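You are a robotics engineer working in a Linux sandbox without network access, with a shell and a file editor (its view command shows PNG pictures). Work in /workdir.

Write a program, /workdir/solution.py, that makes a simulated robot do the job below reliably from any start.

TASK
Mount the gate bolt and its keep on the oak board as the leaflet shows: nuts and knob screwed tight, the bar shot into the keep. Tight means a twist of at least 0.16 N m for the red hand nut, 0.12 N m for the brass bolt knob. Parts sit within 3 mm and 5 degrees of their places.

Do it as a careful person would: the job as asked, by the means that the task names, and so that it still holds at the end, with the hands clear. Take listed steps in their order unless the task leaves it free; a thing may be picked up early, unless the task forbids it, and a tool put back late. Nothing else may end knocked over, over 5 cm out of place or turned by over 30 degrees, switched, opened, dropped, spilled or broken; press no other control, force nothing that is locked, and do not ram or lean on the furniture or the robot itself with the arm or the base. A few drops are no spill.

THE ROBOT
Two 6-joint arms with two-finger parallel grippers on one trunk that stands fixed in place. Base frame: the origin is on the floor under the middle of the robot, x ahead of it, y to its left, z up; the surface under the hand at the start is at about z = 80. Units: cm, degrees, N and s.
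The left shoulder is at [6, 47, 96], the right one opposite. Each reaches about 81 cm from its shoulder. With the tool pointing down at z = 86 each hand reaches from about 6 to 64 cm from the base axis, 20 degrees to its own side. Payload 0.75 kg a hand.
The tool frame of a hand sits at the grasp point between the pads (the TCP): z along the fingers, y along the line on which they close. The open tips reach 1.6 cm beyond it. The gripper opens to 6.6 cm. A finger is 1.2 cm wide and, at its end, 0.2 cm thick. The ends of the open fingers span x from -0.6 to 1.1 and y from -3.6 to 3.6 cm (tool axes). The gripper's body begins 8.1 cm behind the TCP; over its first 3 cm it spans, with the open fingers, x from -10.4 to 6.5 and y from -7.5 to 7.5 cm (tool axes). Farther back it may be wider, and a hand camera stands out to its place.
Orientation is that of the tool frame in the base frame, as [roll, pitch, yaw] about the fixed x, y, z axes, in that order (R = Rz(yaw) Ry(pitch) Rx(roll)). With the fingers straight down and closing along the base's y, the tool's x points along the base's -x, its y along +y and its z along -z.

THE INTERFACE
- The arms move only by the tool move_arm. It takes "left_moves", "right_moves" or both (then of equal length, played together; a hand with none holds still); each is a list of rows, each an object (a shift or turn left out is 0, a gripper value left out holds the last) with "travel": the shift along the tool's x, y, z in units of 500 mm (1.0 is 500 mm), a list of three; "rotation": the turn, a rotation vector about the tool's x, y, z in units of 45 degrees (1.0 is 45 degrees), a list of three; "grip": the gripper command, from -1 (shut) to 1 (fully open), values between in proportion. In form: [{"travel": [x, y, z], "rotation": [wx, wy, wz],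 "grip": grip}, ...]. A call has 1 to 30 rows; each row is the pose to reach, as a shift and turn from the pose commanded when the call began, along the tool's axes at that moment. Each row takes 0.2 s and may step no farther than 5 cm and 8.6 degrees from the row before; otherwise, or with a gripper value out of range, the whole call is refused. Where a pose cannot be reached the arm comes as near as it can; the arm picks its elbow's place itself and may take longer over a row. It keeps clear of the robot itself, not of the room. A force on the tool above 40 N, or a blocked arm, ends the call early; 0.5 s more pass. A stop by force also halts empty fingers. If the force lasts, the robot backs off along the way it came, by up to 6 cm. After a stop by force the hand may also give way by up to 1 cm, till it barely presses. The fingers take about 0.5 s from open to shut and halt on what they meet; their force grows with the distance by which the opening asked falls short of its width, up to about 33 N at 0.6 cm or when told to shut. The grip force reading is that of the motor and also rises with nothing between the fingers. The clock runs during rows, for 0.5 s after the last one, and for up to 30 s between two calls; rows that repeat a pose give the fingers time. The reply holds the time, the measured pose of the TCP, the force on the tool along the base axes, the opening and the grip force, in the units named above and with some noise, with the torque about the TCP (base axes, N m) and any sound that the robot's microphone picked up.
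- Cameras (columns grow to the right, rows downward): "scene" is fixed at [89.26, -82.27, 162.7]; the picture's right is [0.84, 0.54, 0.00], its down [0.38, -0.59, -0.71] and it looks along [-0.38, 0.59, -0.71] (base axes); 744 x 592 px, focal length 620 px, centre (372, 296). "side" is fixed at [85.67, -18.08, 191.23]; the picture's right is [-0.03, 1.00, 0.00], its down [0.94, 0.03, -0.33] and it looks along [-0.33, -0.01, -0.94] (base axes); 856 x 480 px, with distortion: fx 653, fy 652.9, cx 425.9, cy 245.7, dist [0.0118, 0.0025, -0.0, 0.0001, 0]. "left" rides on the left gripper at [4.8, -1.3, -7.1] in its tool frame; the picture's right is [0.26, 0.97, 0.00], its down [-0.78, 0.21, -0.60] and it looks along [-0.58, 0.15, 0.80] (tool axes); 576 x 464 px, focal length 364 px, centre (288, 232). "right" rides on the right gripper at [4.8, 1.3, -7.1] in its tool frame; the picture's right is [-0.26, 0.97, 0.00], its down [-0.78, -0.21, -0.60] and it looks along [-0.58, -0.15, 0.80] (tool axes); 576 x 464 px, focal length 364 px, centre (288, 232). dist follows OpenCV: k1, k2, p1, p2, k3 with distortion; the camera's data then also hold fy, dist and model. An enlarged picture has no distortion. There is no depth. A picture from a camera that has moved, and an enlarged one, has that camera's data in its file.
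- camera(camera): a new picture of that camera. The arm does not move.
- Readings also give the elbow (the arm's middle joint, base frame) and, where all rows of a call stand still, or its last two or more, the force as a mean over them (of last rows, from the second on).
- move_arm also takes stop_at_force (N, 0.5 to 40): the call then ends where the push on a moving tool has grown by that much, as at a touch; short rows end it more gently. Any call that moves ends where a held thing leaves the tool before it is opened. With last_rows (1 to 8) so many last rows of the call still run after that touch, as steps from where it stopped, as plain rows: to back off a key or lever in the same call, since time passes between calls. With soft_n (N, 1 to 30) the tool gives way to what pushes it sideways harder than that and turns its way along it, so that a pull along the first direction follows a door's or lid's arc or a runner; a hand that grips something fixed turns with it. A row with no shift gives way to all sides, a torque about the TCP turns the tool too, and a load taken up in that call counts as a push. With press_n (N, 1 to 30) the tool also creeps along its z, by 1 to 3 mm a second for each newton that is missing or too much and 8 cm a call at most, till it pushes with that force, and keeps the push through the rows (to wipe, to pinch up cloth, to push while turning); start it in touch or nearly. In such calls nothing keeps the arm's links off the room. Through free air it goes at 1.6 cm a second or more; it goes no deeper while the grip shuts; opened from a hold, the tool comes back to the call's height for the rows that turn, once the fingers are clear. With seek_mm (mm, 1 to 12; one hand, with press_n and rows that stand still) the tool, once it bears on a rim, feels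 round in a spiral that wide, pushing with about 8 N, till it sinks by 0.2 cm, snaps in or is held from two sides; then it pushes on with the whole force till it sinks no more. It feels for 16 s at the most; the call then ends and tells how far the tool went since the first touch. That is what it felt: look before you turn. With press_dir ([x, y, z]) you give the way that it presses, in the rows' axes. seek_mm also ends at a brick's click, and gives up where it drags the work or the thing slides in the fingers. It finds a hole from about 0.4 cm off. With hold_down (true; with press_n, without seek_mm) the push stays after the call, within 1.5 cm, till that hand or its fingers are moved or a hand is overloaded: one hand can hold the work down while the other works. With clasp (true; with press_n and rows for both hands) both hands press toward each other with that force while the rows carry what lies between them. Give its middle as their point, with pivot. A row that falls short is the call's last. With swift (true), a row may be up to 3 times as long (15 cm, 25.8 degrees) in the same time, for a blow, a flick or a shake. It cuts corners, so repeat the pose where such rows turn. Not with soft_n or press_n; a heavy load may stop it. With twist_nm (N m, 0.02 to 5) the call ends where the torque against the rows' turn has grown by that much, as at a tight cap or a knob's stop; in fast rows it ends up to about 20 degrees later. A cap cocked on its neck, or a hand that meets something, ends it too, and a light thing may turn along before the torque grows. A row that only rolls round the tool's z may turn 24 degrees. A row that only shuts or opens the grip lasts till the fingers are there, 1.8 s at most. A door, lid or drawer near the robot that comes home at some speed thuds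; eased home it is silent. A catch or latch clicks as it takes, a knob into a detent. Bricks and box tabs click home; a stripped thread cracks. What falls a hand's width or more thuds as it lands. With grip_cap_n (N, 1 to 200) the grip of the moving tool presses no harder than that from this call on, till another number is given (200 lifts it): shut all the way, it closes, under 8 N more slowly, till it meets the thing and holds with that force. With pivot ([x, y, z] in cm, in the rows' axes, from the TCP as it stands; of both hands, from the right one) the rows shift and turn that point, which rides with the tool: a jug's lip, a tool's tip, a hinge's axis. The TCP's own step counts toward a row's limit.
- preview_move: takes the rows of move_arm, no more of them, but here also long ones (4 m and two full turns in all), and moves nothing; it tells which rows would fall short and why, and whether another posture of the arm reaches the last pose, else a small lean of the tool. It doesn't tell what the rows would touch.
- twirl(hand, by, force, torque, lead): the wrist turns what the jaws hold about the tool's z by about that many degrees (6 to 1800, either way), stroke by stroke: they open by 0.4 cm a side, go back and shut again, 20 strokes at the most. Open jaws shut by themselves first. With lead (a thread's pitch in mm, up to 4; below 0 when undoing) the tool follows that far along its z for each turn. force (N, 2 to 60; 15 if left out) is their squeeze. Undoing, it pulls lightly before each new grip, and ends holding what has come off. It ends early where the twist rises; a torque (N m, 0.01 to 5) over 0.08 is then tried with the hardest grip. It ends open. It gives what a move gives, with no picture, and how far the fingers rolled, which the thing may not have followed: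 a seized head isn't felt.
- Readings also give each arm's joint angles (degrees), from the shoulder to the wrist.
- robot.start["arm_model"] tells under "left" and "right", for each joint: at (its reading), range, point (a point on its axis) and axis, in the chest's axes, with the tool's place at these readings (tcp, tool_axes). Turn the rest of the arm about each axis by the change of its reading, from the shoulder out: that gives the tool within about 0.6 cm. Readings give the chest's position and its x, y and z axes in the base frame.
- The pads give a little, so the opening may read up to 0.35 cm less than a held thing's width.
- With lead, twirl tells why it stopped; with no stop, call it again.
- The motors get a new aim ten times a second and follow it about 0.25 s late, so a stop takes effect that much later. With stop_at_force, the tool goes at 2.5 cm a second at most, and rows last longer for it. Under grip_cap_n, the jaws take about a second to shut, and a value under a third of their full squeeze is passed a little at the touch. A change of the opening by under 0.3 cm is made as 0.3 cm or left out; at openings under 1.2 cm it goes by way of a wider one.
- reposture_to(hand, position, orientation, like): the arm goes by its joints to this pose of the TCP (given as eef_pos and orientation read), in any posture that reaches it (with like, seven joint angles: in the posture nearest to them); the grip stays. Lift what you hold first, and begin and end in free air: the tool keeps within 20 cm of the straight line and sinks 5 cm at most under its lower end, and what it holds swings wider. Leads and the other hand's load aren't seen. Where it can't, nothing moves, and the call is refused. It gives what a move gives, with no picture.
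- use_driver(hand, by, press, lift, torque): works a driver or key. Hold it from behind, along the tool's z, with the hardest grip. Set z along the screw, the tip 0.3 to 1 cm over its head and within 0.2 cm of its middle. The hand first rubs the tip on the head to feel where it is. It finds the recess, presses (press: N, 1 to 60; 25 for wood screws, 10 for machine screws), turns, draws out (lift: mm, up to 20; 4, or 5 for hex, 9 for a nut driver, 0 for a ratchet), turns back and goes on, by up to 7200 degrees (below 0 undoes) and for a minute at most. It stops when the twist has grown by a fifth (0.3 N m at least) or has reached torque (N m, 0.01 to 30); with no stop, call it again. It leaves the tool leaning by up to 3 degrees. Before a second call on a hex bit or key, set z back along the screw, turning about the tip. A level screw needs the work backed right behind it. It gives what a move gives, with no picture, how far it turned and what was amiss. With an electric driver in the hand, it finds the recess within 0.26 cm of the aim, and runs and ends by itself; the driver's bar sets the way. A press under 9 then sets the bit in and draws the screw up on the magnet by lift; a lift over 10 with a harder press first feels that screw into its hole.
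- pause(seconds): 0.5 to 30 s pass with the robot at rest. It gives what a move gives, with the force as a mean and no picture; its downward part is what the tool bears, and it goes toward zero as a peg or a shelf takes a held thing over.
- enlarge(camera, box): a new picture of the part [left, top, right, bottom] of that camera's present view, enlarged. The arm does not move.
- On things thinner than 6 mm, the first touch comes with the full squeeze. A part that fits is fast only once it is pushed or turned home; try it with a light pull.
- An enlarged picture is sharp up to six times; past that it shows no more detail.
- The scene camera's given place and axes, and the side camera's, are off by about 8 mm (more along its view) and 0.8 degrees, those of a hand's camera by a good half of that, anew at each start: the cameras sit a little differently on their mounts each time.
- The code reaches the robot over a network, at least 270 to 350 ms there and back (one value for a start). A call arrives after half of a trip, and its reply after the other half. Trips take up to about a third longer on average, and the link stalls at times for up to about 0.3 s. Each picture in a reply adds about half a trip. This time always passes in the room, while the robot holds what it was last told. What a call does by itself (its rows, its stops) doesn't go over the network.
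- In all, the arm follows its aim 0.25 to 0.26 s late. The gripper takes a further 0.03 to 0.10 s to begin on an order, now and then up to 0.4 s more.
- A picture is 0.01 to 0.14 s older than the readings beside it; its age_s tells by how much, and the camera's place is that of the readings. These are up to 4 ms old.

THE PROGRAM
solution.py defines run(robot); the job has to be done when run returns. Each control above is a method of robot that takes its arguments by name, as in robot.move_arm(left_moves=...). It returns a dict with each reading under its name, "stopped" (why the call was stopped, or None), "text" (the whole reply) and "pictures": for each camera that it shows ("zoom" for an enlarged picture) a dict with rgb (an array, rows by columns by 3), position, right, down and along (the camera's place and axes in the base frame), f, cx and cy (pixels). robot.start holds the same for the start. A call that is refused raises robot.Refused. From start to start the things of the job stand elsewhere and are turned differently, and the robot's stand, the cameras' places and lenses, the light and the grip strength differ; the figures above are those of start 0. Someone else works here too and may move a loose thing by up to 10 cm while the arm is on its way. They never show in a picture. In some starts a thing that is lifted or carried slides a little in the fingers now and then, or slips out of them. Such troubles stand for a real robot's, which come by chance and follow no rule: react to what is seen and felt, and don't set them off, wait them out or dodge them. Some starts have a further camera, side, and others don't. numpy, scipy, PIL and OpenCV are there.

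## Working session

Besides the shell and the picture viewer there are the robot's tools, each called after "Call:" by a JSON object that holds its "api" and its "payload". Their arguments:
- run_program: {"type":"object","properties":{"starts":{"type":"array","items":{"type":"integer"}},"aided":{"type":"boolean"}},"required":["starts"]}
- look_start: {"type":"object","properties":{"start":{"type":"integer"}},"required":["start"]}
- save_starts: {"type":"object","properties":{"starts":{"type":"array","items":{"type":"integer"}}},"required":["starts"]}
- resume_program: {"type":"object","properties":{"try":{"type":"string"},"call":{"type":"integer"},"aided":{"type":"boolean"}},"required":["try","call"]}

Start 0 reads:
clock: 0.0
left_eef_pos: [34.17, 23.97, 109.99]
left_orientation: [179.5, -0.8, 179.9]
left_ft_force: [0.0, 0.5, 0.5]
left_moment: [0.02, 0.0, 0.01]
left_grip_width: 6.59
left_finger_force: 0.0
left_joint angles: [39.2, 2.0, 0.0, 80.0, 0.1, 98.9, 39.0]
left_elbow: [11.39, 42.6, 125.79]
right_eef_pos: [28.13, -6.58, 108.93]
right_orientation: [-179.2, -0.4, -179.8]
right_ft_force: [0.4, 0.3, -1.0]
right_moment: [0.04, 0.04, -0.01]
right_grip_width: 6.59
right_finger_force: 0.0
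right_joint angles: [61.3, 23.5, 0.0, 51.5, 0.0, 106.0, 61.1]
right_elbow: [14.4, -31.7, 121.09]
chest position: [0.01, 0.01, 96.01]
chest axes: [[1.0, -0.0002, 0.0], [0.0002, 1.0, 0.0], [0.0, 0.0, 1.0]]
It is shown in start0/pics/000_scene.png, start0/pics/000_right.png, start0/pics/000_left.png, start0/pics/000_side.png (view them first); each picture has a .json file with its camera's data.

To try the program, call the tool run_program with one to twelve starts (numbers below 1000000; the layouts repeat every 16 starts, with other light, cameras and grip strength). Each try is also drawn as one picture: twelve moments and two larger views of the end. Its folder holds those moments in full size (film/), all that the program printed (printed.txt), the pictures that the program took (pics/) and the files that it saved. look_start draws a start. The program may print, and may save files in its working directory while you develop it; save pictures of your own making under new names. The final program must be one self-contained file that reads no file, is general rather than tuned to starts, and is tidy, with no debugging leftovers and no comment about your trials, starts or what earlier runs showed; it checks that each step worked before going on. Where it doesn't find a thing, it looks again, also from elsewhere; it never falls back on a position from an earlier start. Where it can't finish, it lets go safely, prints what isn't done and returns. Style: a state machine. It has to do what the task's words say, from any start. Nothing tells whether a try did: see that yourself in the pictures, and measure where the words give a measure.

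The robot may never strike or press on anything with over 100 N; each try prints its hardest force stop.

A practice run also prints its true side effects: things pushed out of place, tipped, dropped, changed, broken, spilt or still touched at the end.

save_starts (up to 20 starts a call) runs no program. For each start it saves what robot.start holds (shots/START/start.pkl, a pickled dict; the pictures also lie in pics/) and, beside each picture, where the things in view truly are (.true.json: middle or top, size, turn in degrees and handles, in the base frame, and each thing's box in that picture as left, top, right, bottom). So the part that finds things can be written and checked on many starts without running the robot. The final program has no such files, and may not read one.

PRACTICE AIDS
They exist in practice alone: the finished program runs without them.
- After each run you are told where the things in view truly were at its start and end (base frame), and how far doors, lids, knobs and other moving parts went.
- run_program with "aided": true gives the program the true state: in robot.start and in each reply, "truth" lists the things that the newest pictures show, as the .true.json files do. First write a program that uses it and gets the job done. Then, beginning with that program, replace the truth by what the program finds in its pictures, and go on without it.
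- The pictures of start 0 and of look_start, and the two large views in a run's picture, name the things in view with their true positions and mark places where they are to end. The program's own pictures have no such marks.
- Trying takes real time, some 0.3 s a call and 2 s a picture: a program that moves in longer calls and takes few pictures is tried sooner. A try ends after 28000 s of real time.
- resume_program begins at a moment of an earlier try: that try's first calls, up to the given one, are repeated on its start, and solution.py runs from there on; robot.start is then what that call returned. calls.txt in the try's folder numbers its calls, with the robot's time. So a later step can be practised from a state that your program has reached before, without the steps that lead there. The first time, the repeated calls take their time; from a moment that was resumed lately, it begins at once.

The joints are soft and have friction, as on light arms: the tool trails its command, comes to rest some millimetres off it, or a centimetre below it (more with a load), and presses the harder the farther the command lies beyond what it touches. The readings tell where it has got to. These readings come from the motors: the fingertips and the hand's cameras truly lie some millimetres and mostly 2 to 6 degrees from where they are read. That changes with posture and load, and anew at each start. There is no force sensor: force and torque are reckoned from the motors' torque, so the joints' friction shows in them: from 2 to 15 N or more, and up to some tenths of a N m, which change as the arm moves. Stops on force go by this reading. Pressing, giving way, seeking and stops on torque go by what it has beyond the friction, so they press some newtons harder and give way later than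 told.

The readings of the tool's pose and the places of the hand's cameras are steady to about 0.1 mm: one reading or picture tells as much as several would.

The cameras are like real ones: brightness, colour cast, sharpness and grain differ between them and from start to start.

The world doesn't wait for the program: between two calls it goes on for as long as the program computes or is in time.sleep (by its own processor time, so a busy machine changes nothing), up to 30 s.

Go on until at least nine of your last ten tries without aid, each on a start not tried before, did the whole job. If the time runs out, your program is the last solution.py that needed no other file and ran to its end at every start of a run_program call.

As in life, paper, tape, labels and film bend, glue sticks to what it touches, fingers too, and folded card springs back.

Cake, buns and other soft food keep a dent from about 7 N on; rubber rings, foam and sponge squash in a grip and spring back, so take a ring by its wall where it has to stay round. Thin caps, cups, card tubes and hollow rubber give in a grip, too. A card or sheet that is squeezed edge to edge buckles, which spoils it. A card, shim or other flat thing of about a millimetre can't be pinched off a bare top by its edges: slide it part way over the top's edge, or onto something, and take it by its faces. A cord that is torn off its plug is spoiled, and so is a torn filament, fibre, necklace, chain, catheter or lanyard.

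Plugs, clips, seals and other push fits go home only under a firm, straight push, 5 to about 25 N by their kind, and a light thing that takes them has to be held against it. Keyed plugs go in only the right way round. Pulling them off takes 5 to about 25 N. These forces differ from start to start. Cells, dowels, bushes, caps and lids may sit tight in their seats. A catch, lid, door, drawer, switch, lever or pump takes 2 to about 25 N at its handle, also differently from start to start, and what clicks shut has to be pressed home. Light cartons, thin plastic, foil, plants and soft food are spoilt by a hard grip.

```bash
cd /workdir; ls -laR . | head -60; nproc; free -g; python3 -c "import numpy, scipy, cv2, PIL; print(numpy.__version__, scipy.__version__, cv2.__version__, PIL.__version__)"; for f in start0/pics/*.json; do echo $f; cat $f; echo; done
```

```text
.:
total 16
drwxr-xr-x  4 agent agent 4096 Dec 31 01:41 .
drwxr-xr-x 22 root  root  4096 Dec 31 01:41 ..
drwxr-xr-x  2 agent agent 4096 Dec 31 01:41 pics
drwxr-xr-x  3 agent agent 4096 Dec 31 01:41 start0

./pics:
total 8
drwxr-xr-x 2 agent agent 4096 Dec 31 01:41 .
drwxr-xr-x 4 agent agent 4096 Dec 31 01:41 ..

./start0:
total 12
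drwxr-xr-x 3 agent agent 4096 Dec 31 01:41 .
drwxr-xr-x 4 agent agent 4096 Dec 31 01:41 ..
drwxr-xr-x 2 agent agent 4096 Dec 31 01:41 pics

./start0/pics:
total 2156
drwxr-xr-x 2 agent agent   4096 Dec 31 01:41 .
drwxr-xr-x 3 agent agent   4096 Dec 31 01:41 ..
-rw-r--r-- 1 agent agent    195 Jan  1  1970 000_left.json
-rw-r--r-- 1 agent agent 383914 Jan  1  1970 000_left.png
-rw-r--r-- 1 agent agent    196 Jan  1  1970 000_right.json
-rw-r--r-- 1 agent agent 414267 Jan  1  1970 000_right.png
-rw-r--r-- 1 agent agent    194 Jan  1  1970 000_scene.json
-rw-r--r-- 1 agent agent 812051 Jan  1  1970 000_scene.png
-rw-r--r-- 1 agent agent    271 Jan  1  1970 000_side.json
-rw-r--r-- 1 agent agent 562450 Jan  1  1970 000_side.png
2
               total        used        free      shared  buff/cache   available
Mem:               3           0           3           0           0           3
Swap:              0           0           0
2.3.5 1.16.1 4.12.0 12.3.0
start0/pics/000_left.json
{"position": [29.44, 22.69, 117.12], "right": [-0.2548, 0.9669, 0.0114], "down": [0.7841, 0.1997, 0.5876], "along": [0.5659, 0.1586, -0.809], "f": 364.2, "cx": 288.0, "cy": 232.0, "age_s": 0.095}
start0/pics/000_right.json
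{"position": [23.32, -5.21, 115.94], "right": [0.2522, 0.9676, -0.0161], "down": [0.7815, -0.1938, 0.593], "along": [0.5707, -0.1621, -0.805], "f": 364.2, "cx": 288.0, "cy": 232.0, "age_s": 0.115}
start0/pics/000_scene.json
{"position": [89.26, -82.27, 162.7], "right": [0.8392, 0.5438, 0.0], "down": [0.3848, -0.5938, -0.7066], "along": [-0.3843, 0.593, -0.7076], "f": 620.2, "cx": 372.0, "cy": 296.0, "age_s": 0.091}
start0/pics/000_side.json
{"position": [85.67, -18.08, 191.23], "right": [-0.032, 0.9995, 0.0], "down": [0.9443, 0.0303, -0.3276], "along": [-0.3275, -0.0105, -0.9448], "f": 653.0, "cx": 425.9, "cy": 245.7, "fy": 652.9, "dist": [0.0118, 0.0025, -0.0, 0.0001, 0], "model": "radial", "age_s": 0.091}
```

View /workdir/start0/pics/000_scene.png

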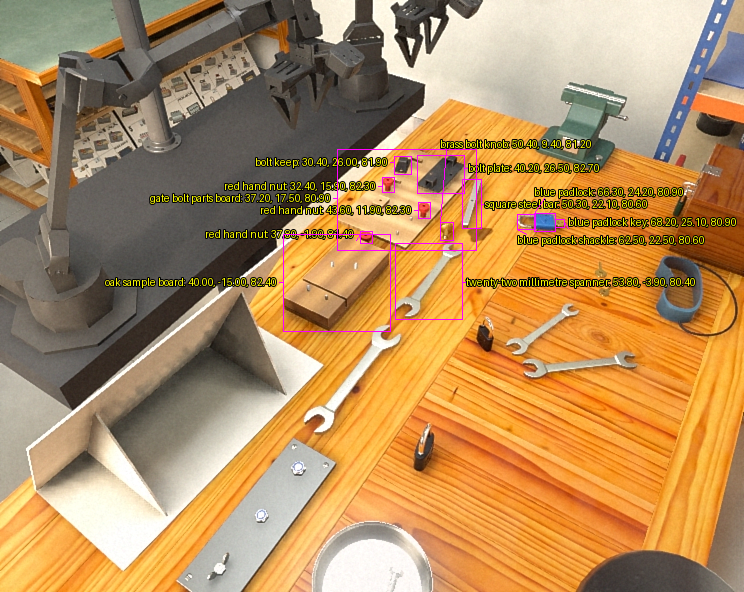

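View /workdir/start0/pics/000_right.png

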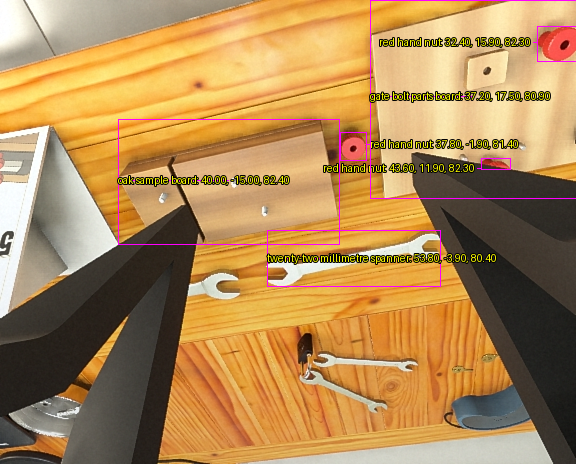

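View /workdir/start0/pics/000_left.png

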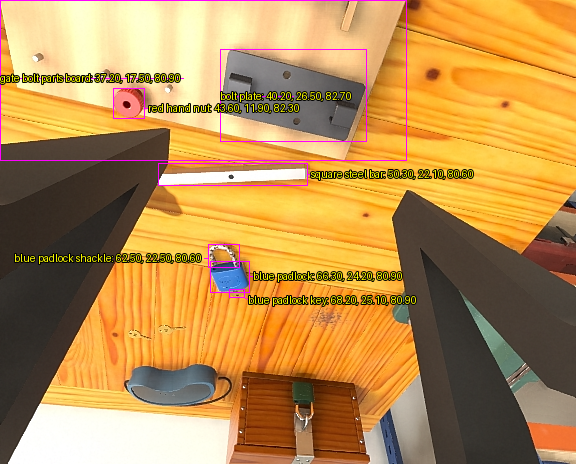

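View /workdir/start0/pics/000_side.png

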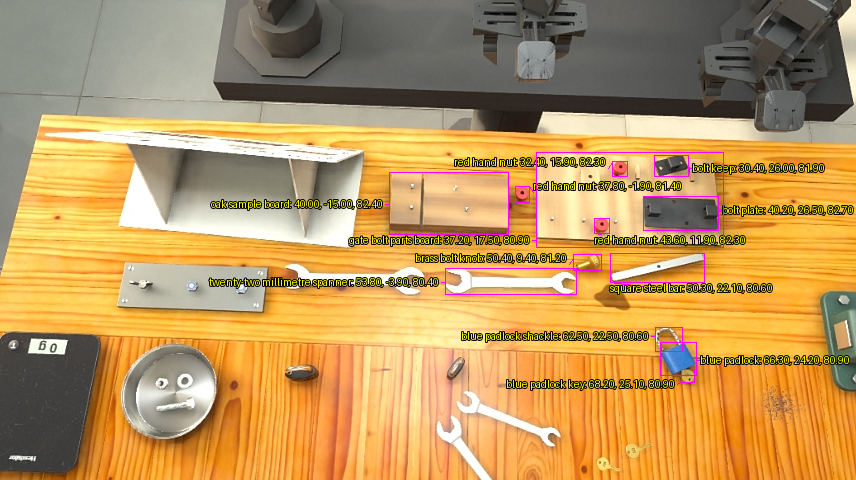

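Call:
{"api": "save_starts", "payload": {"starts": [0,1,2,3,4,5,6,7,8,9,10,11,12,13,14,15]}}

```text
shots/0: start.pkl, pics/000_scene.true.json, pics/000_right.true.json, pics/000_left.true.json, pics/000_side.true.json
shots/1: start.pkl, pics/000_scene.true.json, pics/000_right.true.json, pics/000_left.true.json, pics/000_side.true.json
shots/2: start.pkl, pics/000_scene.true.json, pics/000_right.true.json, pics/000_left.true.json, pics/000_side.true.json
shots/3: start.pkl, pics/000_scene.true.json, pics/000_right.true.json, pics/000_left.true.json, pics/000_side.true.json
shots/4: start.pkl, pics/000_scene.true.json, pics/000_right.true.json, pics/000_left.true.json, pics/000_side.true.json
shots/5: start.pkl, pics/000_scene.true.json, pics/000_right.true.json, pics/000_left.true.json, pics/000_side.true.json
shots/6: start.pkl, pics/000_scene.true.json, pics/000_right.true.json, pics/000_left.true.json, pics/000_side.true.json
shots/7: start.pkl, pics/000_scene.true.json, pics/000_right.true.json, pics/000_left.true.json, pics/000_side.true.json
shots/8: start.pkl, pics/000_scene.true.json, pics/000_right.true.json, pics/000_left.true.json, pics/000_side.true.json
shots/9: start.pkl, pics/000_scene.true.json, pics/000_right.true.json, pics/000_left.true.json, pics/000_side.true.json
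shots/10: start.pkl, pics/000_scene.true.json, pics/000_right.true.json, pics/000_left.true.json, pics/000_side.true.json
shots/11: start.pkl, pics/000_scene.true.json, pics/000_right.true.json, pics/000_left.true.json, pics/000_side.true.json
shots/12: start.pkl, pics/000_scene.true.json, pics/000_right.true.json, pics/000_left.true.json, pics/000_side.true.json
shots/13: start.pkl, pics/000_scene.true.json, pics/000_right.true.json, pics/000_left.true.json, pics/000_side.true.json
shots/14: start.pkl, pics/000_scene.true.json, pics/000_right.true.json, pics/000_left.true.json, pics/000_side.true.json
shots/15: start.pkl, pics/000_scene.true.json, pics/000_right.true.json, pics/000_left.true.json, pics/000_side.true.json
```

```bash
cd /workdir; ls shots/0 shots/0/pics; cat shots/0/pics/000_scene.true.json; echo; python3 -c "
import pickle
d=pickle.load(open('shots/0/start.pkl','rb'))
for k,v in d.items():
    if k=='pictures':
        for c,p in v.items(): print(c,{a:(b if a!='rgb' else b.shape) for a,b in p.items()})
    else: print(k,repr(v))
"
```

```text
shots/0:
pics
start.pkl

shots/0/pics:
000_left.json
000_left.png
000_left.true.json
000_right.json
000_right.png
000_right.true.json
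000_scene.json
000_scene.png
000_scene.true.json
000_side.json
000_side.png
000_side.true.json
{"time_s": 0.0, "things": [{"name": "bolt plate", "centre": [40.2, 26.5, 82.7], "size": [13.0, 5.8, 2.0], "yaw": -90.0, "tilt": 0, "foot_top_z": [81.7, 83.7], "box": [417, 155, 464, 193]}, {"name": "bolt keep", "centre": [30.4, 26.0, 81.9], "size": [3.0, 5.8, 2.0], "yaw": 18.0, "tilt": 0, "foot_top_z": [80.9, 82.9], "box": [394, 156, 411, 174]}, {"name": "square steel bar", "centre": [50.3, 22.1, 80.6], "size": [17.0, 1.3, 1.3], "yaw": -74.0, "tilt": 0, "foot_top_z": [80.0, 81.3], "box": [462, 179, 481, 228]}, {"name": "red hand nut", "centre": [32.4, 15.9, 82.3], "size": [2.4, 2.4, 2.8], "yaw": 136.0, "tilt": 0, "foot_top_z": [80.9, 83.7], "box": [382, 177, 394, 192]}, {"name": "red hand nut", "centre": [37.8, -1.9, 81.4], "size": [2.4, 2.4, 2.8], "yaw": -179.0, "tilt": 0, "foot_top_z": [80.0, 82.8], "box": [360, 231, 372, 243]}, {"name": "red hand nut", "centre": [43.6, 11.9, 82.3], "size": [2.4, 2.4, 2.8], "yaw": 64.0, "tilt": 0, "foot_top_z": [80.9, 83.7], "box": [418, 202, 430, 218]}, {"name": "brass bolt knob", "centre": [50.4, 9.4, 81.2], "size": [2.5, 2.5, 4.8], "yaw": 22.0, "tilt": 90, "foot_top_z": [79.8, 82.7], "box": [440, 222, 453, 240]}, {"name": "gate bolt parts board", "centre": [37.2, 17.5, 80.9], "size": [33.0, 17.0, 1.8], "yaw": -90.0, "tilt": 0, "foot_top_z": [80.0, 81.8], "box": [337, 149, 476, 250]}, {"name": "oak sample board", "centre": [40.0, -15.0, 82.4], "size": [21.0, 10.0, 4.8], "yaw": -90.0, "tilt": 0, "foot_top_z": [80.0, 84.8], "box": [283, 234, 390, 331]}, {"name": "twenty-two millimetre spanner", "centre": [53.8, -3.9, 80.4], "size": [23.0, 4.6, 0.9], "yaw": -88.0, "tilt": 0, "foot_top_z": [80.0, 80.9], "box": [395, 243, 462, 319]}, {"name": "blue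 padlock shackle", "centre": [62.5, 22.5, 80.6], "handles": [[61.4, 21.9, 80.6]], "moves": "slides", "axis": [-0.91, -0.42, 0.0], "now": 0.95, "shut_open": [0.0, 0.9], "box": [517, 214, 535, 229]}, {"name": "blue padlock", "centre": [66.3, 24.2, 80.9], "size": [4.5, 1.8, 3.9], "yaw": -65.0, "tilt": 90, "foot_top_z": [80.0, 81.8], "box": [534, 213, 555, 231]}, {"name": "blue padlock key", "centre": [68.2, 25.1, 80.9], "size": [2.2, 0.2, 4.3], "yaw": -65.0, "tilt": 90, "foot_top_z": [80.8, 81.0], "box": [555, 219, 564, 227]}]}
stopped None
text 'clock: 0.0\nleft_eef_pos: [34.17, 23.97, 109.99]\nleft_orientation: [179.5, -0.8, 179.9]\nleft_ft_force: [0.0, 0.5, 0.5]\nleft_moment: [0.02, 0.0, 0.01]\nleft_grip_width: 6.59\nleft_finger_force: 0.0\nleft_joint angles: [39.2, 2.0, 0.0, 80.0, 0.1, 98.9, 39.0]\nleft_elbow: [11.39, 42.6, 125.79]\nright_eef_pos: [28.13, -6.58, 108.93]\nright_orientation: [-179.2, -0.4, -179.8]\nright_ft_force: [0.4, 0.3, -1.0]\nright_moment: [0.04, 0.04, -0.01]\nright_grip_width: 6.59\nright_finger_force: 0.0\nright_joint angles: [61.3, 23.5, 0.0, 51.5, 0.0, 106.0, 61.1]\nright_elbow: [14.4, -31.7, 121.09]\nchest position: [0.01, 0.01, 96.01]\nchest axes: [[1.0, -0.0002, 0.0], [0.0002, 1.0, 0.0], [0.0, 0.0, 1.0]]'
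clock 0.0
left_eef_pos [34.17, 23.97, 109.99]
left_orientation [179.5, -0.8, 179.9]
left_ft_force [0.0, 0.5, 0.5]
left_moment [0.02, 0.0, 0.01]
left_grip_width 6.59
left_finger_force 0.0
left_joint angles [39.2, 2.0, 0.0, 80.0, 0.1, 98.9, 39.0]
left_elbow [11.39, 42.6, 125.79]
right_eef_pos [28.13, -6.58, 108.93]
right_orientation [-179.2, -0.4, -179.8]
right_ft_force [0.4, 0.3, -1.0]
right_moment [0.04, 0.04, -0.01]
right_grip_width 6.59
right_finger_force 0.0
right_joint angles [61.3, 23.5, 0.0, 51.5, 0.0, 106.0, 61.1]
right_elbow [14.4, -31.7, 121.09]
chest position [0.01, 0.01, 96.01]
chest axes [[1.0, -0.0002, 0.0], [0.0002, 1.0, 0.0], [0.0, 0.0, 1.0]]
scene {'position': array([ 89.26, -82.27, 162.7 ]), 'right': array([0.8392, 0.5438, 0.    ]), 'down': array([ 0.3848, -0.5938, -0.7066]), 'along': array([-0.3843,  0.593 , -0.7076]), 'f': 620.2, 'cx': 372.0, 'cy': 296.0, 'age_s': 0.091, 'rgb': (592, 744, 3)}
right {'position': array([ 23.32,  -5.21, 115.94]), 'right': array([ 0.2522,  0.9676, -0.0161]), 'down': array([ 0.7815, -0.1938,  0.593 ]), 'along': array([ 0.5707, -0.1621, -0.805 ]), 'f': 364.2, 'cx': 288.0, 'cy': 232.0, 'age_s': 0.115, 'rgb': (464, 576, 3)}
left {'position': array([ 29.44,  22.69, 117.12]), 'right': array([-0.2548,  0.9669,  0.0114]), 'down': array([0.7841, 0.1997, 0.5876]), 'along': array([ 0.5659,  0.1586, -0.809 ]), 'f': 364.2, 'cx': 288.0, 'cy': 232.0, 'age_s': 0.095, 'rgb': (464, 576, 3)}
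side {'position': array([ 85.67, -18.08, 191.23]), 'right': array([-0.032 ,  0.9995,  0.    ]), 'down': array([ 0.9443,  0.0303, -0.3276]), 'along': array([-0.3275, -0.0105, -0.9448]), 'f': 653.0, 'cx': 425.9, 'cy': 245.7, 'fy': 652.9, 'dist': array([ 0.0118,  0.0025, -0.    ,  0.0001,  0.    ]), 'model': 'radial', 'age_s': 0.091, 'rgb': (480, 856, 3)}
arm_model {'left': {'at': [39.16, 1.97, 0.01, 80.01, 0.14, 98.93, 39.04], 'range': [[-175.0, 175.0], [-104.0, 70.0], [0.0, 0.0], [2.0, 178.0], [-175.0, 175.0], [-105.0, 126.0], [-175.0, 175.0]], 'point': [[6.0, 47.0, -4.8], [6.0, 47.0, 0.0], [6.0, 47.0, 0.0], [11.42, 42.59, 29.78], [26.77, 30.08, 32.57], [34.45, 23.83, 33.96], [34.3, 23.92, 23.49]], 'axis': [[0.0, 0.0, -1.0], [0.6315, 0.7754, 0.0], [0.0, 0.0, 0.0], [0.6315, 0.7754, 0.0], [-0.7678, 0.6253, -0.1395], [0.6317, 0.7752, -0.0025], [0.014, -0.0082, 0.9999]], 'slides': [False, False, False, False, False, False, False], 'tcp': [34.18, 23.99, 13.99], 'tool_axes': [[-0.9999, 0.0017, 0.0132], [0.0018, 1.0, 0.0082], [-0.0132, 0.0082, -0.9999]]}, 'right': {'at': [61.28, 23.53, 0.0, 51.47, 0.03, 105.96, 61.05], 'range': [[-175.0, 175.0], [-104.0, 70.0], [0.0, 0.0], [2.0, 178.0], [-175.0, 175.0], [-105.0, 126.0], [-175.0, 175.0]], 'point': [[6.0, -47.0, -4.81], [6.0, -47.0, 0.0], [6.0, -47.0, 0.0], [14.38, -31.71, 25.13], [23.66, -14.77, 30.31], [28.3, -6.3, 32.9], [28.21, -6.45, 22.42]], 'axis': [[0.0, 0.0, 1.0], [-0.877, 0.4805, 0.0], [0.0, 0.0, 0.0], [-0.877, 0.4805, 0.0], [0.4641, 0.8471, 0.2589], [-0.8771, 0.4804, 0.0005], [-0.0084, -0.0144, -0.9999]], 'slides': [False, False, False, False, False, False, False], 'tcp': [28.14, -6.58, 12.92], 'tool_axes': [[-1.0, -0.0033, 0.0077], [-0.0034, 0.9999, -0.0144], [-0.0076, -0.0144, -0.9999]]}}
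```

```bash
cd /workdir; cat > /tmp/a.py <<'E'
import pickle, json, glob
from PIL import Image
for s in range(16):
    d=pickle.load(open(f'shots/{s}/start.pkl','rb'))
    print('==',s,list(d['pictures']), d['left_eef_pos'], d['right_eef_pos'], d['chest position'], d['pictures']['scene']['position'], d['pictures']['scene']['rgb'].shape, d['pictures']['left']['f'], d['arm_model']['left']['point'][1])
    seen=set()
    for f in sorted(glob.glob(f'shots/{s}/pics/*.true.json')):
        for t in json.load(open(f))['things']:
            k=(t['name'],tuple(t['centre']))
            if k in seen: continue
            seen.add(k)
    T={}
    for f in sorted(glob.glob(f'shots/{s}/pics/*.true.json')):
        for t in json.load(open(f))['things']:
            T[(t['name'],tuple(t['centre']))]=t
    for k in sorted(T):
        t=T[k]
        print('  ',t['name'],t['centre'],t.get('size'),t.get('yaw'),t.get('tilt'),t.get('foot_top_z'))
for g in range(4):
    im=Image.new('RGB',(744*2,592*2))
    for i in range(4):
        d=pickle.load(open(f'shots/{g*4+i}/start.pkl','rb'))
        im.paste(Image.fromarray(d['pictures']['scene']['rgb']),((i%2)*744,(i//2)*592))
    im.save(f'/tmp/m{g}.png')
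E
python3 /tmp/a.py
```

```text
== 0 ['scene', 'right', 'left', 'side'] [34.17, 23.97, 109.99] [28.13, -6.58, 108.93] [0.01, 0.01, 96.01] [ 89.26 -82.27 162.7 ] (592, 744, 3) 364.2 [6.0, 47.0, 0.0]
   blue padlock [66.3, 24.2, 80.9] [4.5, 1.8, 3.9] -65.0 90 [80.0, 81.8]
   blue padlock key [68.2, 25.1, 80.9] [2.2, 0.2, 4.3] -65.0 90 [80.8, 81.0]
   blue padlock shackle [62.5, 22.5, 80.6] None None None None
   bolt keep [30.4, 26.0, 81.9] [3.0, 5.8, 2.0] 18.0 0 [80.9, 82.9]
   bolt plate [40.2, 26.5, 82.7] [13.0, 5.8, 2.0] -90.0 0 [81.7, 83.7]
   brass bolt knob [50.4, 9.4, 81.2] [2.5, 2.5, 4.8] 22.0 90 [79.8, 82.7]
   gate bolt parts board [37.2, 17.5, 80.9] [33.0, 17.0, 1.8] -90.0 0 [80.0, 81.8]
   oak sample board [40.0, -15.0, 82.4] [21.0, 10.0, 4.8] -90.0 0 [80.0, 84.8]
   red hand nut [32.4, 15.9, 82.3] [2.4, 2.4, 2.8] 136.0 0 [80.9, 83.7]
   red hand nut [37.8, -1.9, 81.4] [2.4, 2.4, 2.8] -179.0 0 [80.0, 82.8]
   red hand nut [43.6, 11.9, 82.3] [2.4, 2.4, 2.8] 64.0 0 [80.9, 83.7]
   square steel bar [50.3, 22.1, 80.6] [17.0, 1.3, 1.3] -74.0 0 [80.0, 81.3]
   twenty-two millimetre spanner [53.8, -3.9, 80.4] [23.0, 4.6, 0.9] -88.0 0 [80.0, 80.9]
== 1 ['scene', 'right', 'left', 'side'] [33.24, 11.75, 102.31] [32.54, -13.64, 102.42] [0.02, -0.0, 96.0] [-45.85  66.32 168.28] (592, 744, 3) 364.2 [6.0, 47.0, 0.0]
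   blue padlock [61.3, 14.2, 80.9] [4.5, 1.8, 3.9] -65.0 90 [80.0, 81.8]
   blue padlock key [63.2, 15.1, 80.9] [2.2, 0.2, 4.3] -65.0 90 [80.8, 81.0]
   blue padlock shackle [57.5, 12.5, 80.6] None None None None
   bolt keep [41.5, -8.7, 81.5] [3.0, 5.8, 2.0] 2.0 23 [80.0, 83.1]
   bolt plate [36.4, 18.7, 82.7] [13.0, 5.8, 2.0] -153.0 0 [81.7, 83.7]
   brass bolt knob [27.0, -15.6, 81.2] [2.5, 2.5, 4.8] -15.0 90 [79.8, 82.7]
   gate bolt parts board [32.0, 5.5, 80.9] [33.0, 17.0, 1.8] -90.0 0 [80.0, 81.8]
   oak sample board [35.0, -25.0, 82.4] [21.0, 10.0, 4.8] -90.0 0 [80.0, 84.8]
   red hand nut [20.4, -3.4, 81.4] [2.4, 2.4, 2.8] 113.0 0 [80.0, 82.8]
   red hand nut [29.7, -4.8, 82.3] [2.4, 2.4, 2.8] -20.0 0 [80.9, 83.7]
   red hand nut [32.4, 4.6, 82.3] [2.4, 2.4, 2.8] 17.0 0 [80.9, 83.7]
   small padlock [64.6, -23.2, 81.6] [3.8, 1.5, 3.3] 145.0 0 [80.0, 83.3]
   small padlock shackle [64.6, -23.2, 85.2] None None None None
   square steel bar [27.0, 12.5, 82.3] [17.0, 1.3, 1.3] -90.0 0 [81.7, 83.0]
   twenty-four millimetre spanner [49.6, -41.5, 80.5] [25.1, 5.1, 0.9] 91.0 0 [80.0, 80.9]
   twenty-two millimetre spanner [48.8, -13.9, 80.4] [23.0, 4.6, 0.9] -88.0 0 [80.0, 80.9]
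== 2 ['scene', 'right', 'left', 'side'] [35.02, 38.11, 105.59] [28.82, -0.99, 102.23] [0.0, 0.0, 95.99] [106.41  26.5  153.43] (592, 744, 3) 364.2 [6.0, 47.0, 0.0]
   blue padlock [71.3, 29.2, 80.9] [4.5, 1.8, 3.9] -65.0 90 [80.0, 81.8]
   blue padlock shackle [67.5, 27.5, 80.6] None None None None
   bolt keep [41.5, 7.3, 81.9] [3.0, 5.8, 2.0] -115.0 0 [80.9, 82.9]
   bolt plate [52.7, 29.1, 82.0] [13.0, 5.8, 2.0] -177.0 9 [80.0, 84.0]
   brass bolt knob [31.0, 4.9, 81.2] [2.5, 2.5, 4.8] -115.0 90 [79.8, 82.7]
   gate bolt parts board [43.0, 19.4, 80.9] [33.0, 17.0, 1.8] -93.0 0 [80.0, 81.8]
   oak sample board [45.0, -10.0, 82.4] [21.0, 10.0, 4.8] -90.0 0 [80.0, 84.8]
   red hand nut [30.9, 13.3, 81.4] [2.4, 2.4, 2.8] -166.0 0 [80.0, 82.8]
   red hand nut [41.0, 39.5, 81.4] [2.4, 2.4, 2.8] -144.0 0 [80.0, 82.8]
   red hand nut [47.9, 16.7, 82.3] [2.4, 2.4, 2.8] -93.0 0 [80.9, 83.7]
   square steel bar [35.4, 32.2, 81.5] [17.0, 1.3, 1.3] 89.0 90 [80.9, 82.2]
   twenty-four millimetre spanner [59.6, -26.5, 80.5] [25.1, 5.1, 0.9] 91.0 0 [80.0, 80.9]
   twenty-two millimetre spanner [58.8, 1.1, 80.4] [23.0, 4.6, 0.9] -88.0 0 [80.0, 80.9]
== 3 ['scene', 'right', 'left', 'side'] [31.47, 16.13, 105.46] [31.72, -15.47, 104.54] [-0.02, -0.0, 95.99] [  94.06 -102.3   154.57] (592, 744, 3) 364.2 [6.0, 47.0, 0.0]
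   blue padlock [66.3, 14.2, 80.9] [4.5, 1.8, 3.9] -65.0 90 [80.0, 81.8]
   blue padlock key [68.2, 15.1, 80.9] [2.2, 0.2, 4.3] -65.0 90 [80.8, 81.0]
   blue padlock shackle [62.5, 12.5, 80.6] None None None None
   bolt keep [46.7, -11.3, 81.6] [3.0, 5.8, 2.0] 84.0 13 [80.0, 83.3]
   bolt plate [45.1, 22.9, 81.9] [13.0, 5.8, 2.0] -162.0 11 [80.0, 83.8]
   brass bolt knob [47.5, 7.1, 81.2] [2.5, 2.5, 4.8] -119.0 90 [79.8, 82.7]
   gate bolt parts board [37.0, 5.5, 80.9] [33.0, 17.0, 1.8] -90.0 0 [80.0, 81.8]
   oak sample board [40.0, -25.0, 82.4] [21.0, 10.0, 4.8] -90.0 0 [80.0, 84.8]
   red hand nut [27.5, 23.9, 81.4] [2.4, 2.4, 2.8] -14.0 0 [80.0, 82.8]
   red hand nut [42.0, 3.0, 82.3] [2.4, 2.4, 2.8] -90.0 0 [80.9, 83.7]
   red hand nut [60.4, -14.6, 81.4] [2.4, 2.4, 2.8] 97.0 0 [80.0, 82.8]
   small padlock [69.6, -23.2, 81.6] [3.8, 1.5, 3.3] 145.0 0 [80.0, 83.3]
   small padlock shackle [69.6, -23.2, 85.2] None None None None
   square steel bar [32.0, 12.5, 82.3] [17.0, 1.3, 1.3] -90.0 0 [81.7, 83.0]
   twenty-four millimetre spanner [54.6, -41.5, 80.5] [25.1, 5.1, 0.9] 91.0 0 [80.0, 80.9]
   twenty-two millimetre spanner [53.8, -13.9, 80.4] [23.0, 4.6, 0.9] -88.0 0 [80.0, 80.9]
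== 4 ['scene', 'right', 'left', 'side'] [28.08, 6.9, 109.1] [36.27, -20.59, 102.39] [-0.01, -0.0, 96.0] [101.65  43.09 148.06] (592, 744, 3) 364.2 [6.0, 47.0, 0.0]
   bolt keep [54.6, -18.8, 81.0] [3.0, 5.8, 2.0] -85.0 0 [80.0, 82.0]
   bolt plate [54.4, 12.5, 81.5] [13.0, 5.8, 2.0] -111.0 6 [80.0, 83.0]
   brass bolt knob [32.3, -13.4, 81.2] [2.5, 2.5, 4.8] 23.0 90 [79.8, 82.7]
   gate bolt parts board [42.0, 0.5, 80.9] [33.0, 17.0, 1.8] -90.0 0 [80.0, 81.8]
   oak sample board [45.0, -30.0, 82.4] [21.0, 10.0, 4.8] -90.0 0 [80.0, 84.8]
   red hand nut [31.2, -7.7, 81.4] [2.4, 2.4, 2.8] 12.0 0 [80.0, 82.8]
   red hand nut [45.2, -1.3, 82.3] [2.4, 2.4, 2.8] -47.0 0 [80.9, 83.7]
   red hand nut [53.8, -0.7, 81.4] [2.4, 2.4, 2.8] 85.0 0 [80.0, 82.8]
   small padlock [74.6, -28.2, 81.6] [3.8, 1.5, 3.3] 145.0 0 [80.0, 83.3]
   small padlock shackle [74.6, -28.2, 85.2] None None None None
   square steel bar [30.4, 9.0, 80.6] [17.0, 1.3, 1.3] 94.0 90 [80.0, 81.3]
   twenty-four millimetre spanner [59.6, -46.5, 80.5] [25.1, 5.1, 0.9] 91.0 0 [80.0, 80.9]
   twenty-two millimetre spanner [58.8, -18.9, 80.4] [23.0, 4.6, 0.9] -88.0 0 [80.0, 80.9]
== 5 ['scene', 'right', 'left', 'side'] [35.07, 3.35, 102.24] [29.92, -18.78, 108.27] [0.0, -0.0, 96.0] [ 99.59 -92.64 163.61] (592, 744, 3) 364.2 [6.0, 47.0, 0.0]
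   blue padlock [66.3, 9.2, 80.9] [4.5, 1.8, 3.9] -65.0 90 [80.0, 81.8]
   blue padlock key [68.2, 10.1, 80.9] [2.2, 0.2, 4.3] -65.0 90 [80.8, 81.0]
   blue padlock shackle [62.5, 7.5, 80.6] None None None None
   bolt keep [41.5, -11.0, 81.9] [3.0, 5.8, 2.0] 129.0 0 [80.9, 82.9]
   bolt plate [43.9, 12.3, 82.4] [13.0, 5.8, 2.0] 60.0 14 [80.0, 84.8]
   brass bolt knob [27.5, -20.4, 81.2] [2.5, 2.5, 4.8] 170.0 90 [79.8, 82.7]
   gate bolt parts board [37.0, 0.5, 80.9] [33.0, 17.0, 1.8] -90.0 0 [80.0, 81.8]
   oak sample board [40.0, -30.0, 82.4] [21.0, 10.0, 4.8] -90.0 0 [80.0, 84.8]
   red hand nut [42.0, -2.0, 82.3] [2.4, 2.4, 2.8] -90.0 0 [80.9, 83.7]
   red hand nut [49.0, -5.1, 81.4] [2.4, 2.4, 2.8] -46.0 0 [80.0, 82.8]
   red hand nut [49.8, -11.5, 81.4] [2.4, 2.4, 2.8] -163.0 0 [80.0, 82.8]
   square steel bar [28.3, 9.3, 81.6] [17.0, 1.3, 1.3] -71.0 11 [80.0, 83.3]
   twenty-two millimetre spanner [53.8, -18.9, 80.4] [23.0, 4.6, 0.9] -88.0 0 [80.0, 80.9]
== 6 ['scene', 'right', 'left', 'side'] [29.85, 19.0, 109.83] [28.55, -4.36, 106.83] [-0.0, -0.01, 96.0] [102.25 -85.83 157.86] (592, 744, 3) 364.2 [6.0, 47.0, 0.0]
   bolt keep [34.0, 2.9, 81.9] [3.0, 5.8, 2.0] -33.0 0 [80.9, 82.9]
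   bolt plate [46.0, 28.7, 82.4] [13.0, 5.8, 2.0] 21.0 14 [80.3, 84.6]
   brass bolt knob [55.1, 8.6, 81.2] [2.5, 2.5, 4.8] 84.0 90 [79.8, 82.7]
   gate bolt parts board [41.1, 14.1, 80.9] [33.0, 17.0, 1.8] -87.0 0 [80.0, 81.8]
   oak sample board [45.0, -15.0, 82.4] [21.0, 10.0, 4.8] -90.0 0 [80.0, 84.8]
   red hand nut [40.5, 9.9, 82.3] [2.4, 2.4, 2.8] 57.0 0 [80.9, 83.7]
   red hand nut [53.4, -1.0, 81.4] [2.4, 2.4, 2.8] 12.0 0 [80.0, 82.8]
   red hand nut [59.2, 15.1, 81.4] [2.4, 2.4, 2.8] 137.0 0 [80.0, 82.8]
   square steel bar [35.8, 20.8, 82.3] [17.0, 1.3, 1.3] -87.0 0 [81.7, 83.0]
   twenty-two millimetre spanner [58.8, -3.9, 80.4] [23.0, 4.6, 0.9] -88.0 0 [80.0, 80.9]
== 7 ['scene', 'right', 'left', 'side'] [35.95, 43.24, 113.97] [29.91, -46.95, 103.63] [-0.01, 0.01, 96.0] [ 90.37   4.22 173.27] (592, 744, 3) 364.2 [6.0, 47.0, 0.0]
   big padlock shackle [66.3, -33.4, 86.2] None None None None
   blue padlock shackle [57.5, 27.5, 80.6] None None None None
   bolt keep [23.6, 8.0, 81.9] [3.0, 5.8, 2.0] 7.0 0 [80.9, 82.9]
   bolt plate [35.0, 29.5, 82.7] [13.0, 5.8, 2.0] -90.0 0 [81.7, 83.7]
   brass bolt knob [22.8, -1.8, 81.2] [2.5, 2.5, 4.8] -64.0 90 [79.8, 82.7]
   gate bolt leaflet [33.5, -49.6, 93.3] [42.0, 19.3, 26.5] -95.0 0 [80.0, 106.5]
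   gate bolt parts board [32.0, 20.5, 80.9] [33.0, 17.0, 1.8] -90.0 0 [80.0, 81.8]
   large lock nut [52.0, -45.5, 81.3] [2.2, 1.9, 1.0] -90.0 0 [80.8, 81.8]
   oak sample board [35.0, -10.0, 82.4] [21.0, 10.0, 4.8] -90.0 0 [80.0, 84.8]
   red hand nut [34.6, 17.3, 82.3] [2.4, 2.4, 2.8] -102.0 0 [80.9, 83.7]
   red hand nut [43.7, 23.4, 81.4] [2.4, 2.4, 2.8] -146.0 0 [80.0, 82.8]
   red hand nut [47.6, 30.1, 81.4] [2.4, 2.4, 2.8] -139.0 0 [80.0, 82.8]
   small lock nut [52.0, -54.0, 81.2] [2.0, 1.7, 0.8] -90.0 0 [80.8, 81.6]
   square steel bar [25.2, 35.8, 81.5] [17.0, 1.3, 1.3] -109.0 90 [80.9, 82.2]
   twenty-four millimetre spanner [49.6, -26.5, 80.5] [25.1, 5.1, 0.9] 91.0 0 [80.0, 80.9]
   vice jaw [57.0, 67.0, 87.0] None None None None
== 8 ['scene', 'right', 'left', 'side'] [31.79, 15.3, 106.86] [27.42, -8.93, 106.2] [0.01, 0.01, 95.99] [   4.63 -104.7   151.39] (592, 744, 3) 364.2 [6.0, 47.0, 0.0]
   bolt keep [39.1, -16.7, 81.0] [3.0, 5.8, 2.0] 44.0 0 [80.0, 82.0]
   bolt plate [56.2, 22.5, 82.0] [13.0, 5.8, 2.0] 32.0 9 [80.0, 84.0]
   brass bolt knob [36.5, -1.2, 81.2] [2.5, 2.5, 4.8] 115.0 90 [79.8, 82.7]
   gate bolt parts board [47.5, 6.3, 80.9] [33.0, 17.0, 1.8] -89.0 0 [80.0, 81.8]
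   oak sample board [50.0, -25.0, 82.4] [21.0, 10.0, 4.8] -90.0 0 [80.0, 84.8]
   red hand nut [52.8, 10.3, 82.3] [2.4, 2.4, 2.8] -126.0 0 [80.9, 83.7]
   red hand nut [53.4, -11.6, 81.4] [2.4, 2.4, 2.8] -100.0 0 [80.0, 82.8]
   red hand nut [59.9, -22.8, 81.4] [2.4, 2.4, 2.8] -132.0 0 [80.0, 82.8]
   square steel bar [39.3, 13.7, 81.8] [17.0, 1.3, 1.3] 55.0 8 [80.0, 83.6]
== 9 ['scene', 'right', 'left', 'side'] [39.79, 35.14, 107.75] [28.45, -4.88, 105.43] [0.01, 0.01, 96.02] [-16.34  43.25 169.68] (592, 744, 3) 364.2 [6.0, 47.0, 0.0]
   blue padlock [61.3, 24.2, 80.9] [4.5, 1.8, 3.9] -65.0 90 [80.0, 81.8]
   blue padlock key [63.2, 25.1, 80.9] [2.2, 0.2, 4.3] -65.0 90 [80.8, 81.0]
   blue padlock shackle [57.5, 22.5, 80.6] None None None None
   bolt keep [26.8, -1.8, 81.7] [3.0, 5.8, 2.0] -177.0 15 [80.0, 83.4]
   bolt plate [44.4, 26.9, 81.6] [13.0, 5.8, 2.0] -146.0 5 [80.0, 83.2]
   brass bolt knob [22.6, 8.2, 81.4] [2.5, 2.5, 4.8] 177.0 94 [80.0, 82.8]
   gate bolt parts board [32.0, 15.5, 80.9] [33.0, 17.0, 1.8] -90.0 0 [80.0, 81.8]
   oak sample board [35.0, -15.0, 82.4] [21.0, 10.0, 4.8] -90.0 0 [80.0, 84.8]
   red hand nut [26.2, 13.4, 82.3] [2.4, 2.4, 2.8] 170.0 0 [80.9, 83.7]
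   red hand nut [33.4, 4.4, 82.3] [2.4, 2.4, 2.8] 149.0 0 [80.9, 83.7]
   red hand nut [54.5, 0.1, 81.4] [2.4, 2.4, 2.8] 0.0 0 [80.0, 82.8]
   small padlock shackle [64.6, -13.2, 85.2] None None None None
   square steel bar [21.5, 30.2, 81.2] [17.0, 1.3, 1.3] 107.0 101 [79.9, 82.4]
   twenty-four millimetre spanner [49.6, -31.5, 80.5] [25.1, 5.1, 0.9] 91.0 0 [80.0, 80.9]
   twenty-two millimetre spanner [48.8, -3.9, 80.4] [23.0, 4.6, 0.9] -88.0 0 [80.0, 80.9]
   vice jaw [57.0, 62.0, 87.0] None None None None
== 10 ['scene', 'right', 'left', 'side'] [32.19, 26.72, 110.62] [35.2, -2.5, 102.22] [0.02, -0.0, 95.98] [ 90.57 -77.36 169.75] (592, 744, 3) 364.2 [6.0, 47.0, 0.0]
   blue padlock [61.3, 24.2, 80.9] [4.5, 1.8, 3.9] -65.0 90 [80.0, 81.8]
   blue padlock shackle [57.5, 22.5, 80.6] None None None None
   bolt keep [50.1, 3.2, 81.5] [3.0, 5.8, 2.0] -113.0 9 [80.0, 82.9]
   bolt plate [36.2, 30.9, 82.2] [13.0, 5.8, 2.0] 27.0 14 [80.0, 84.5]
   brass bolt knob [44.3, 9.0, 81.2] [2.5, 2.5, 4.8] 147.0 90 [79.8, 82.7]
   gate bolt parts board [32.0, 15.5, 80.9] [33.0, 17.0, 1.8] -90.0 0 [80.0, 81.8]
   oak sample board [35.0, -15.0, 82.4] [21.0, 10.0, 4.8] -90.0 0 [80.0, 84.8]
   red hand nut [22.6, 25.8, 81.4] [2.4, 2.4, 2.8] -85.0 0 [80.0, 82.8]
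   red hand nut [37.7, 11.6, 82.3] [2.4, 2.4, 2.8] 109.0 0 [80.9, 83.7]
   red hand nut [54.1, 14.8, 81.4] [2.4, 2.4, 2.8] 117.0 0 [80.0, 82.8]
   seventeen millimetre spanner [72.1, -4.3, 80.3] [17.6, 3.5, 0.7] -109.0 0 [80.0, 80.7]
   small padlock [64.6, -13.2, 81.6] [3.8, 1.5, 3.3] 145.0 0 [80.0, 83.3]
   small padlock shackle [64.6, -13.2, 85.2] None None None None
   square steel bar [27.0, 22.5, 82.3] [17.0, 1.3, 1.3] -90.0 0 [81.7, 83.0]
   twenty-four millimetre spanner [49.6, -31.5, 80.5] [25.1, 5.1, 0.9] 91.0 0 [80.0, 80.9]
   twenty-two millimetre spanner [52.3, -0.9, 80.4] [23.0, 4.6, 0.9] -92.0 0 [80.0, 80.9]
== 11 ['scene', 'right', 'left', 'side'] [34.41, 23.67, 102.49] [34.31, -7.71, 102.23] [0.0, -0.0, 96.02] [  95.04 -138.82  171.98] (592, 744, 3) 364.2 [6.0, 47.0, 0.0]
   blue padlock [66.3, 19.2, 80.9] [4.5, 1.8, 3.9] -65.0 90 [80.0, 81.8]
   blue padlock key [68.2, 20.1, 80.9] [2.2, 0.2, 4.3] -65.0 90 [80.8, 81.0]
   blue padlock shackle [62.5, 17.5, 80.6] None None None None
   bolt keep [27.6, 7.3, 81.7] [3.0, 5.8, 2.0] 130.0 14 [80.0, 83.5]
   bolt plate [41.5, 26.4, 82.2] [13.0, 5.8, 2.0] 79.0 11 [80.0, 84.5]
   brass bolt knob [48.6, 8.9, 81.2] [2.5, 2.5, 4.8] -31.0 90 [79.8, 82.7]
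   gate bolt parts board [37.0, 10.5, 80.9] [33.0, 17.0, 1.8] -90.0 0 [80.0, 81.8]
   oak sample board [40.0, -20.0, 82.4] [21.0, 10.0, 4.8] -90.0 0 [80.0, 84.8]
   red hand nut [35.5, 14.8, 82.3] [2.4, 2.4, 2.8] -171.0 0 [80.9, 83.7]
   red hand nut [53.1, -3.1, 82.1] [2.4, 2.4, 2.8] 68.0 0 [80.7, 83.5]
   red hand nut [58.4, 9.7, 81.4] [2.4, 2.4, 2.8] -116.0 0 [80.0, 82.8]
   small padlock [69.6, -18.2, 81.6] [3.8, 1.5, 3.3] 145.0 0 [80.0, 83.3]
   small padlock shackle [69.6, -18.2, 85.2] None None None None
   square steel bar [26.7, 24.3, 80.6] [17.0, 1.3, 1.3] 95.0 90 [80.0, 81.3]
   twenty-four millimetre spanner [54.6, -36.5, 80.5] [25.1, 5.1, 0.9] 91.0 0 [80.0, 80.9]
   twenty-two millimetre spanner [53.8, -8.9, 80.4] [23.0, 4.6, 0.9] -88.0 0 [80.0, 80.9]
== 12 ['scene', 'right', 'left', 'side'] [32.66, 26.06, 112.66] [34.65, -6.37, 102.31] [0.01, 0.0, 95.98] [ 90.78 -13.24 176.07] (592, 744, 3) 364.2 [6.0, 47.0, 0.0]
   bolt keep [34.7, -4.7, 81.0] [3.0, 5.8, 2.0] -179.0 0 [80.0, 82.0]
   bolt plate [54.4, 22.5, 81.5] [13.0, 5.8, 2.0] -76.0 6 [80.0, 82.9]
   brass bolt knob [31.5, 17.7, 81.2] [2.5, 2.5, 4.8] -169.0 90 [79.8, 82.7]
   gate bolt leaflet [42.1, -44.0, 93.3] [42.0, 19.3, 26.5] -94.0 0 [80.0, 106.5]
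   gate bolt parts board [42.0, 20.5, 80.9] [33.0, 17.0, 1.8] -90.0 0 [80.0, 81.8]
   oak sample board [45.0, -10.0, 82.4] [21.0, 10.0, 4.8] -90.0 0 [80.0, 84.8]
   red hand nut [31.7, 30.5, 81.4] [2.4, 2.4, 2.8] 176.0 0 [80.0, 82.8]
   red hand nut [39.3, 27.1, 82.3] [2.4, 2.4, 2.8] 121.0 0 [80.9, 83.7]
   red hand nut [40.8, 22.4, 82.3] [2.4, 2.4, 2.8] -77.0 0 [80.9, 83.7]
   small padlock [74.6, -8.2, 81.6] [3.8, 1.5, 3.3] 145.0 0 [80.0, 83.3]
   small padlock shackle [74.6, -8.2, 85.2] None None None None
   square steel bar [53.7, 3.3, 80.6] [17.0, 1.3, 1.3] 92.0 0 [80.0, 81.3]
   twenty-four millimetre spanner [59.6, -26.5, 80.5] [25.1, 5.1, 0.9] 91.0 0 [80.0, 80.9]
   twenty-two millimetre spanner [58.8, 1.1, 80.4] [23.0, 4.6, 0.9] -88.0 0 [80.0, 80.9]
== 13 ['scene', 'right', 'left', 'side'] [26.54, 11.53, 108.66] [32.82, -13.0, 102.39] [0.0, 0.0, 95.98] [-21.91  35.   162.94] (592, 744, 3) 364.2 [6.0, 47.0, 0.0]
   bolt keep [37.0, -7.1, 81.9] [3.0, 5.8, 2.0] -136.0 0 [80.9, 82.9]
   bolt plate [50.6, 19.0, 82.4] [13.0, 5.8, 2.0] 95.0 15 [80.6, 84.2]
   brass bolt knob [34.5, 4.5, 81.2] [2.5, 2.5, 4.8] 20.0 90 [79.8, 82.7]
   gate bolt parts board [44.0, 7.3, 80.9] [33.0, 17.0, 1.8] -90.0 0 [80.0, 81.8]
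   oak sample board [45.0, -25.0, 82.4] [21.0, 10.0, 4.8] -90.0 0 [80.0, 84.8]
   red hand nut [30.8, -1.8, 81.4] [2.4, 2.4, 2.8] -3.0 0 [80.0, 82.8]
   red hand nut [42.6, -9.1, 82.3] [2.4, 2.4, 2.8] 89.0 0 [80.9, 83.7]
   red hand nut [42.6, 6.5, 82.3] [2.4, 2.4, 2.8] 7.0 0 [80.9, 83.7]
   square steel bar [35.6, 22.6, 81.5] [17.0, 1.3, 1.3] 68.0 0 [80.9, 82.2]
   twenty-four millimetre spanner [59.6, -41.5, 80.5] [25.1, 5.1, 0.9] 91.0 0 [80.0, 80.9]
   twenty-two millimetre spanner [58.8, -13.9, 80.4] [23.0, 4.6, 0.9] -88.0 0 [80.0, 80.9]
== 14 ['scene', 'right', 'left', 'side'] [31.48, 16.1, 110.42] [26.3, -11.96, 107.72] [-0.0, 0.0, 96.0] [ 105.9  -100.54  200.61] (592, 744, 3) 364.2 [6.0, 47.0, 0.0]
   bolt keep [58.1, -13.1, 81.4] [3.0, 5.8, 2.0] -35.0 10 [80.0, 82.9]
   bolt plate [48.4, 21.7, 81.8] [13.0, 5.8, 2.0] 152.0 8 [80.0, 83.5]
   brass bolt knob [32.0, -9.3, 81.4] [2.5, 2.5, 4.8] -178.0 94 [80.0, 82.8]
   gate bolt parts board [41.2, 4.1, 80.9] [33.0, 17.0, 1.8] -89.0 0 [80.0, 81.8]
   oak sample board [45.0, -30.0, 82.4] [21.0, 10.0, 4.8] -90.0 0 [80.0, 84.8]
   red hand nut [36.9, 12.6, 82.3] [2.4, 2.4, 2.8] 26.0 0 [80.9, 83.7]
   red hand nut [42.8, 1.3, 82.3] [2.4, 2.4, 2.8] -112.0 0 [80.9, 83.7]
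   red hand nut [58.6, -1.6, 81.4] [2.4, 2.4, 2.8] -147.0 0 [80.0, 82.8]
   square steel bar [49.6, 1.9, 81.5] [17.0, 1.3, 1.3] 91.0 0 [80.9, 82.2]
   twenty-two millimetre spanner [60.5, -18.1, 80.4] [23.0, 4.6, 0.9] -90.0 0 [80.0, 80.9]
== 15 ['scene', 'right', 'left', 'side'] [42.97, 41.3, 106.43] [35.11, -3.02, 102.24] [0.01, 0.0, 96.01] [104.27 -70.43 177.73] (592, 744, 3) 364.2 [6.0, 47.0, 0.0]
   blue padlock [66.3, 24.2, 80.9] [4.5, 1.8, 3.9] -65.0 90 [80.0, 81.8]
   blue padlock key [68.2, 25.1, 80.9] [2.2, 0.2, 4.3] -65.0 90 [80.8, 81.0]
   blue padlock shackle [62.5, 22.5, 80.6] None None None None
   bolt keep [32.7, 2.7, 81.9] [3.0, 5.8, 2.0] -149.0 0 [80.9, 82.9]
   bolt plate [41.9, 28.5, 82.6] [13.0, 5.8, 2.0] 41.0 14 [80.0, 85.2]
   brass bolt knob [47.7, 20.1, 81.0] [2.5, 2.5, 4.8] 1.0 75 [78.8, 83.2]
   gate bolt parts board [35.6, 15.3, 80.9] [33.0, 17.0, 1.8] -91.0 0 [80.0, 81.8]
   oak sample board [40.0, -15.0, 82.4] [21.0, 10.0, 4.8] -90.0 0 [80.0, 84.8]
   red hand nut [40.5, 12.7, 82.3] [2.4, 2.4, 2.8] -91.0 0 [80.9, 83.7]
   red hand nut [43.5, 5.3, 82.3] [2.4, 2.4, 2.8] -158.0 0 [80.9, 83.7]
   red hand nut [59.7, 11.4, 81.4] [2.4, 2.4, 2.8] 92.0 0 [80.0, 82.8]
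   small padlock shackle [69.6, -13.2, 85.2] None None None None
   square steel bar [29.6, 30.6, 81.5] [17.0, 1.3, 1.3] 72.0 0 [80.9, 82.2]
   twenty-two millimetre spanner [53.8, -3.9, 80.4] [23.0, 4.6, 0.9] -88.0 0 [80.0, 80.9]
   vice jaw [62.0, 62.0, 87.0] None None None None
   vice screw bar [62.0, 69.5, 84.6] None None None None
```

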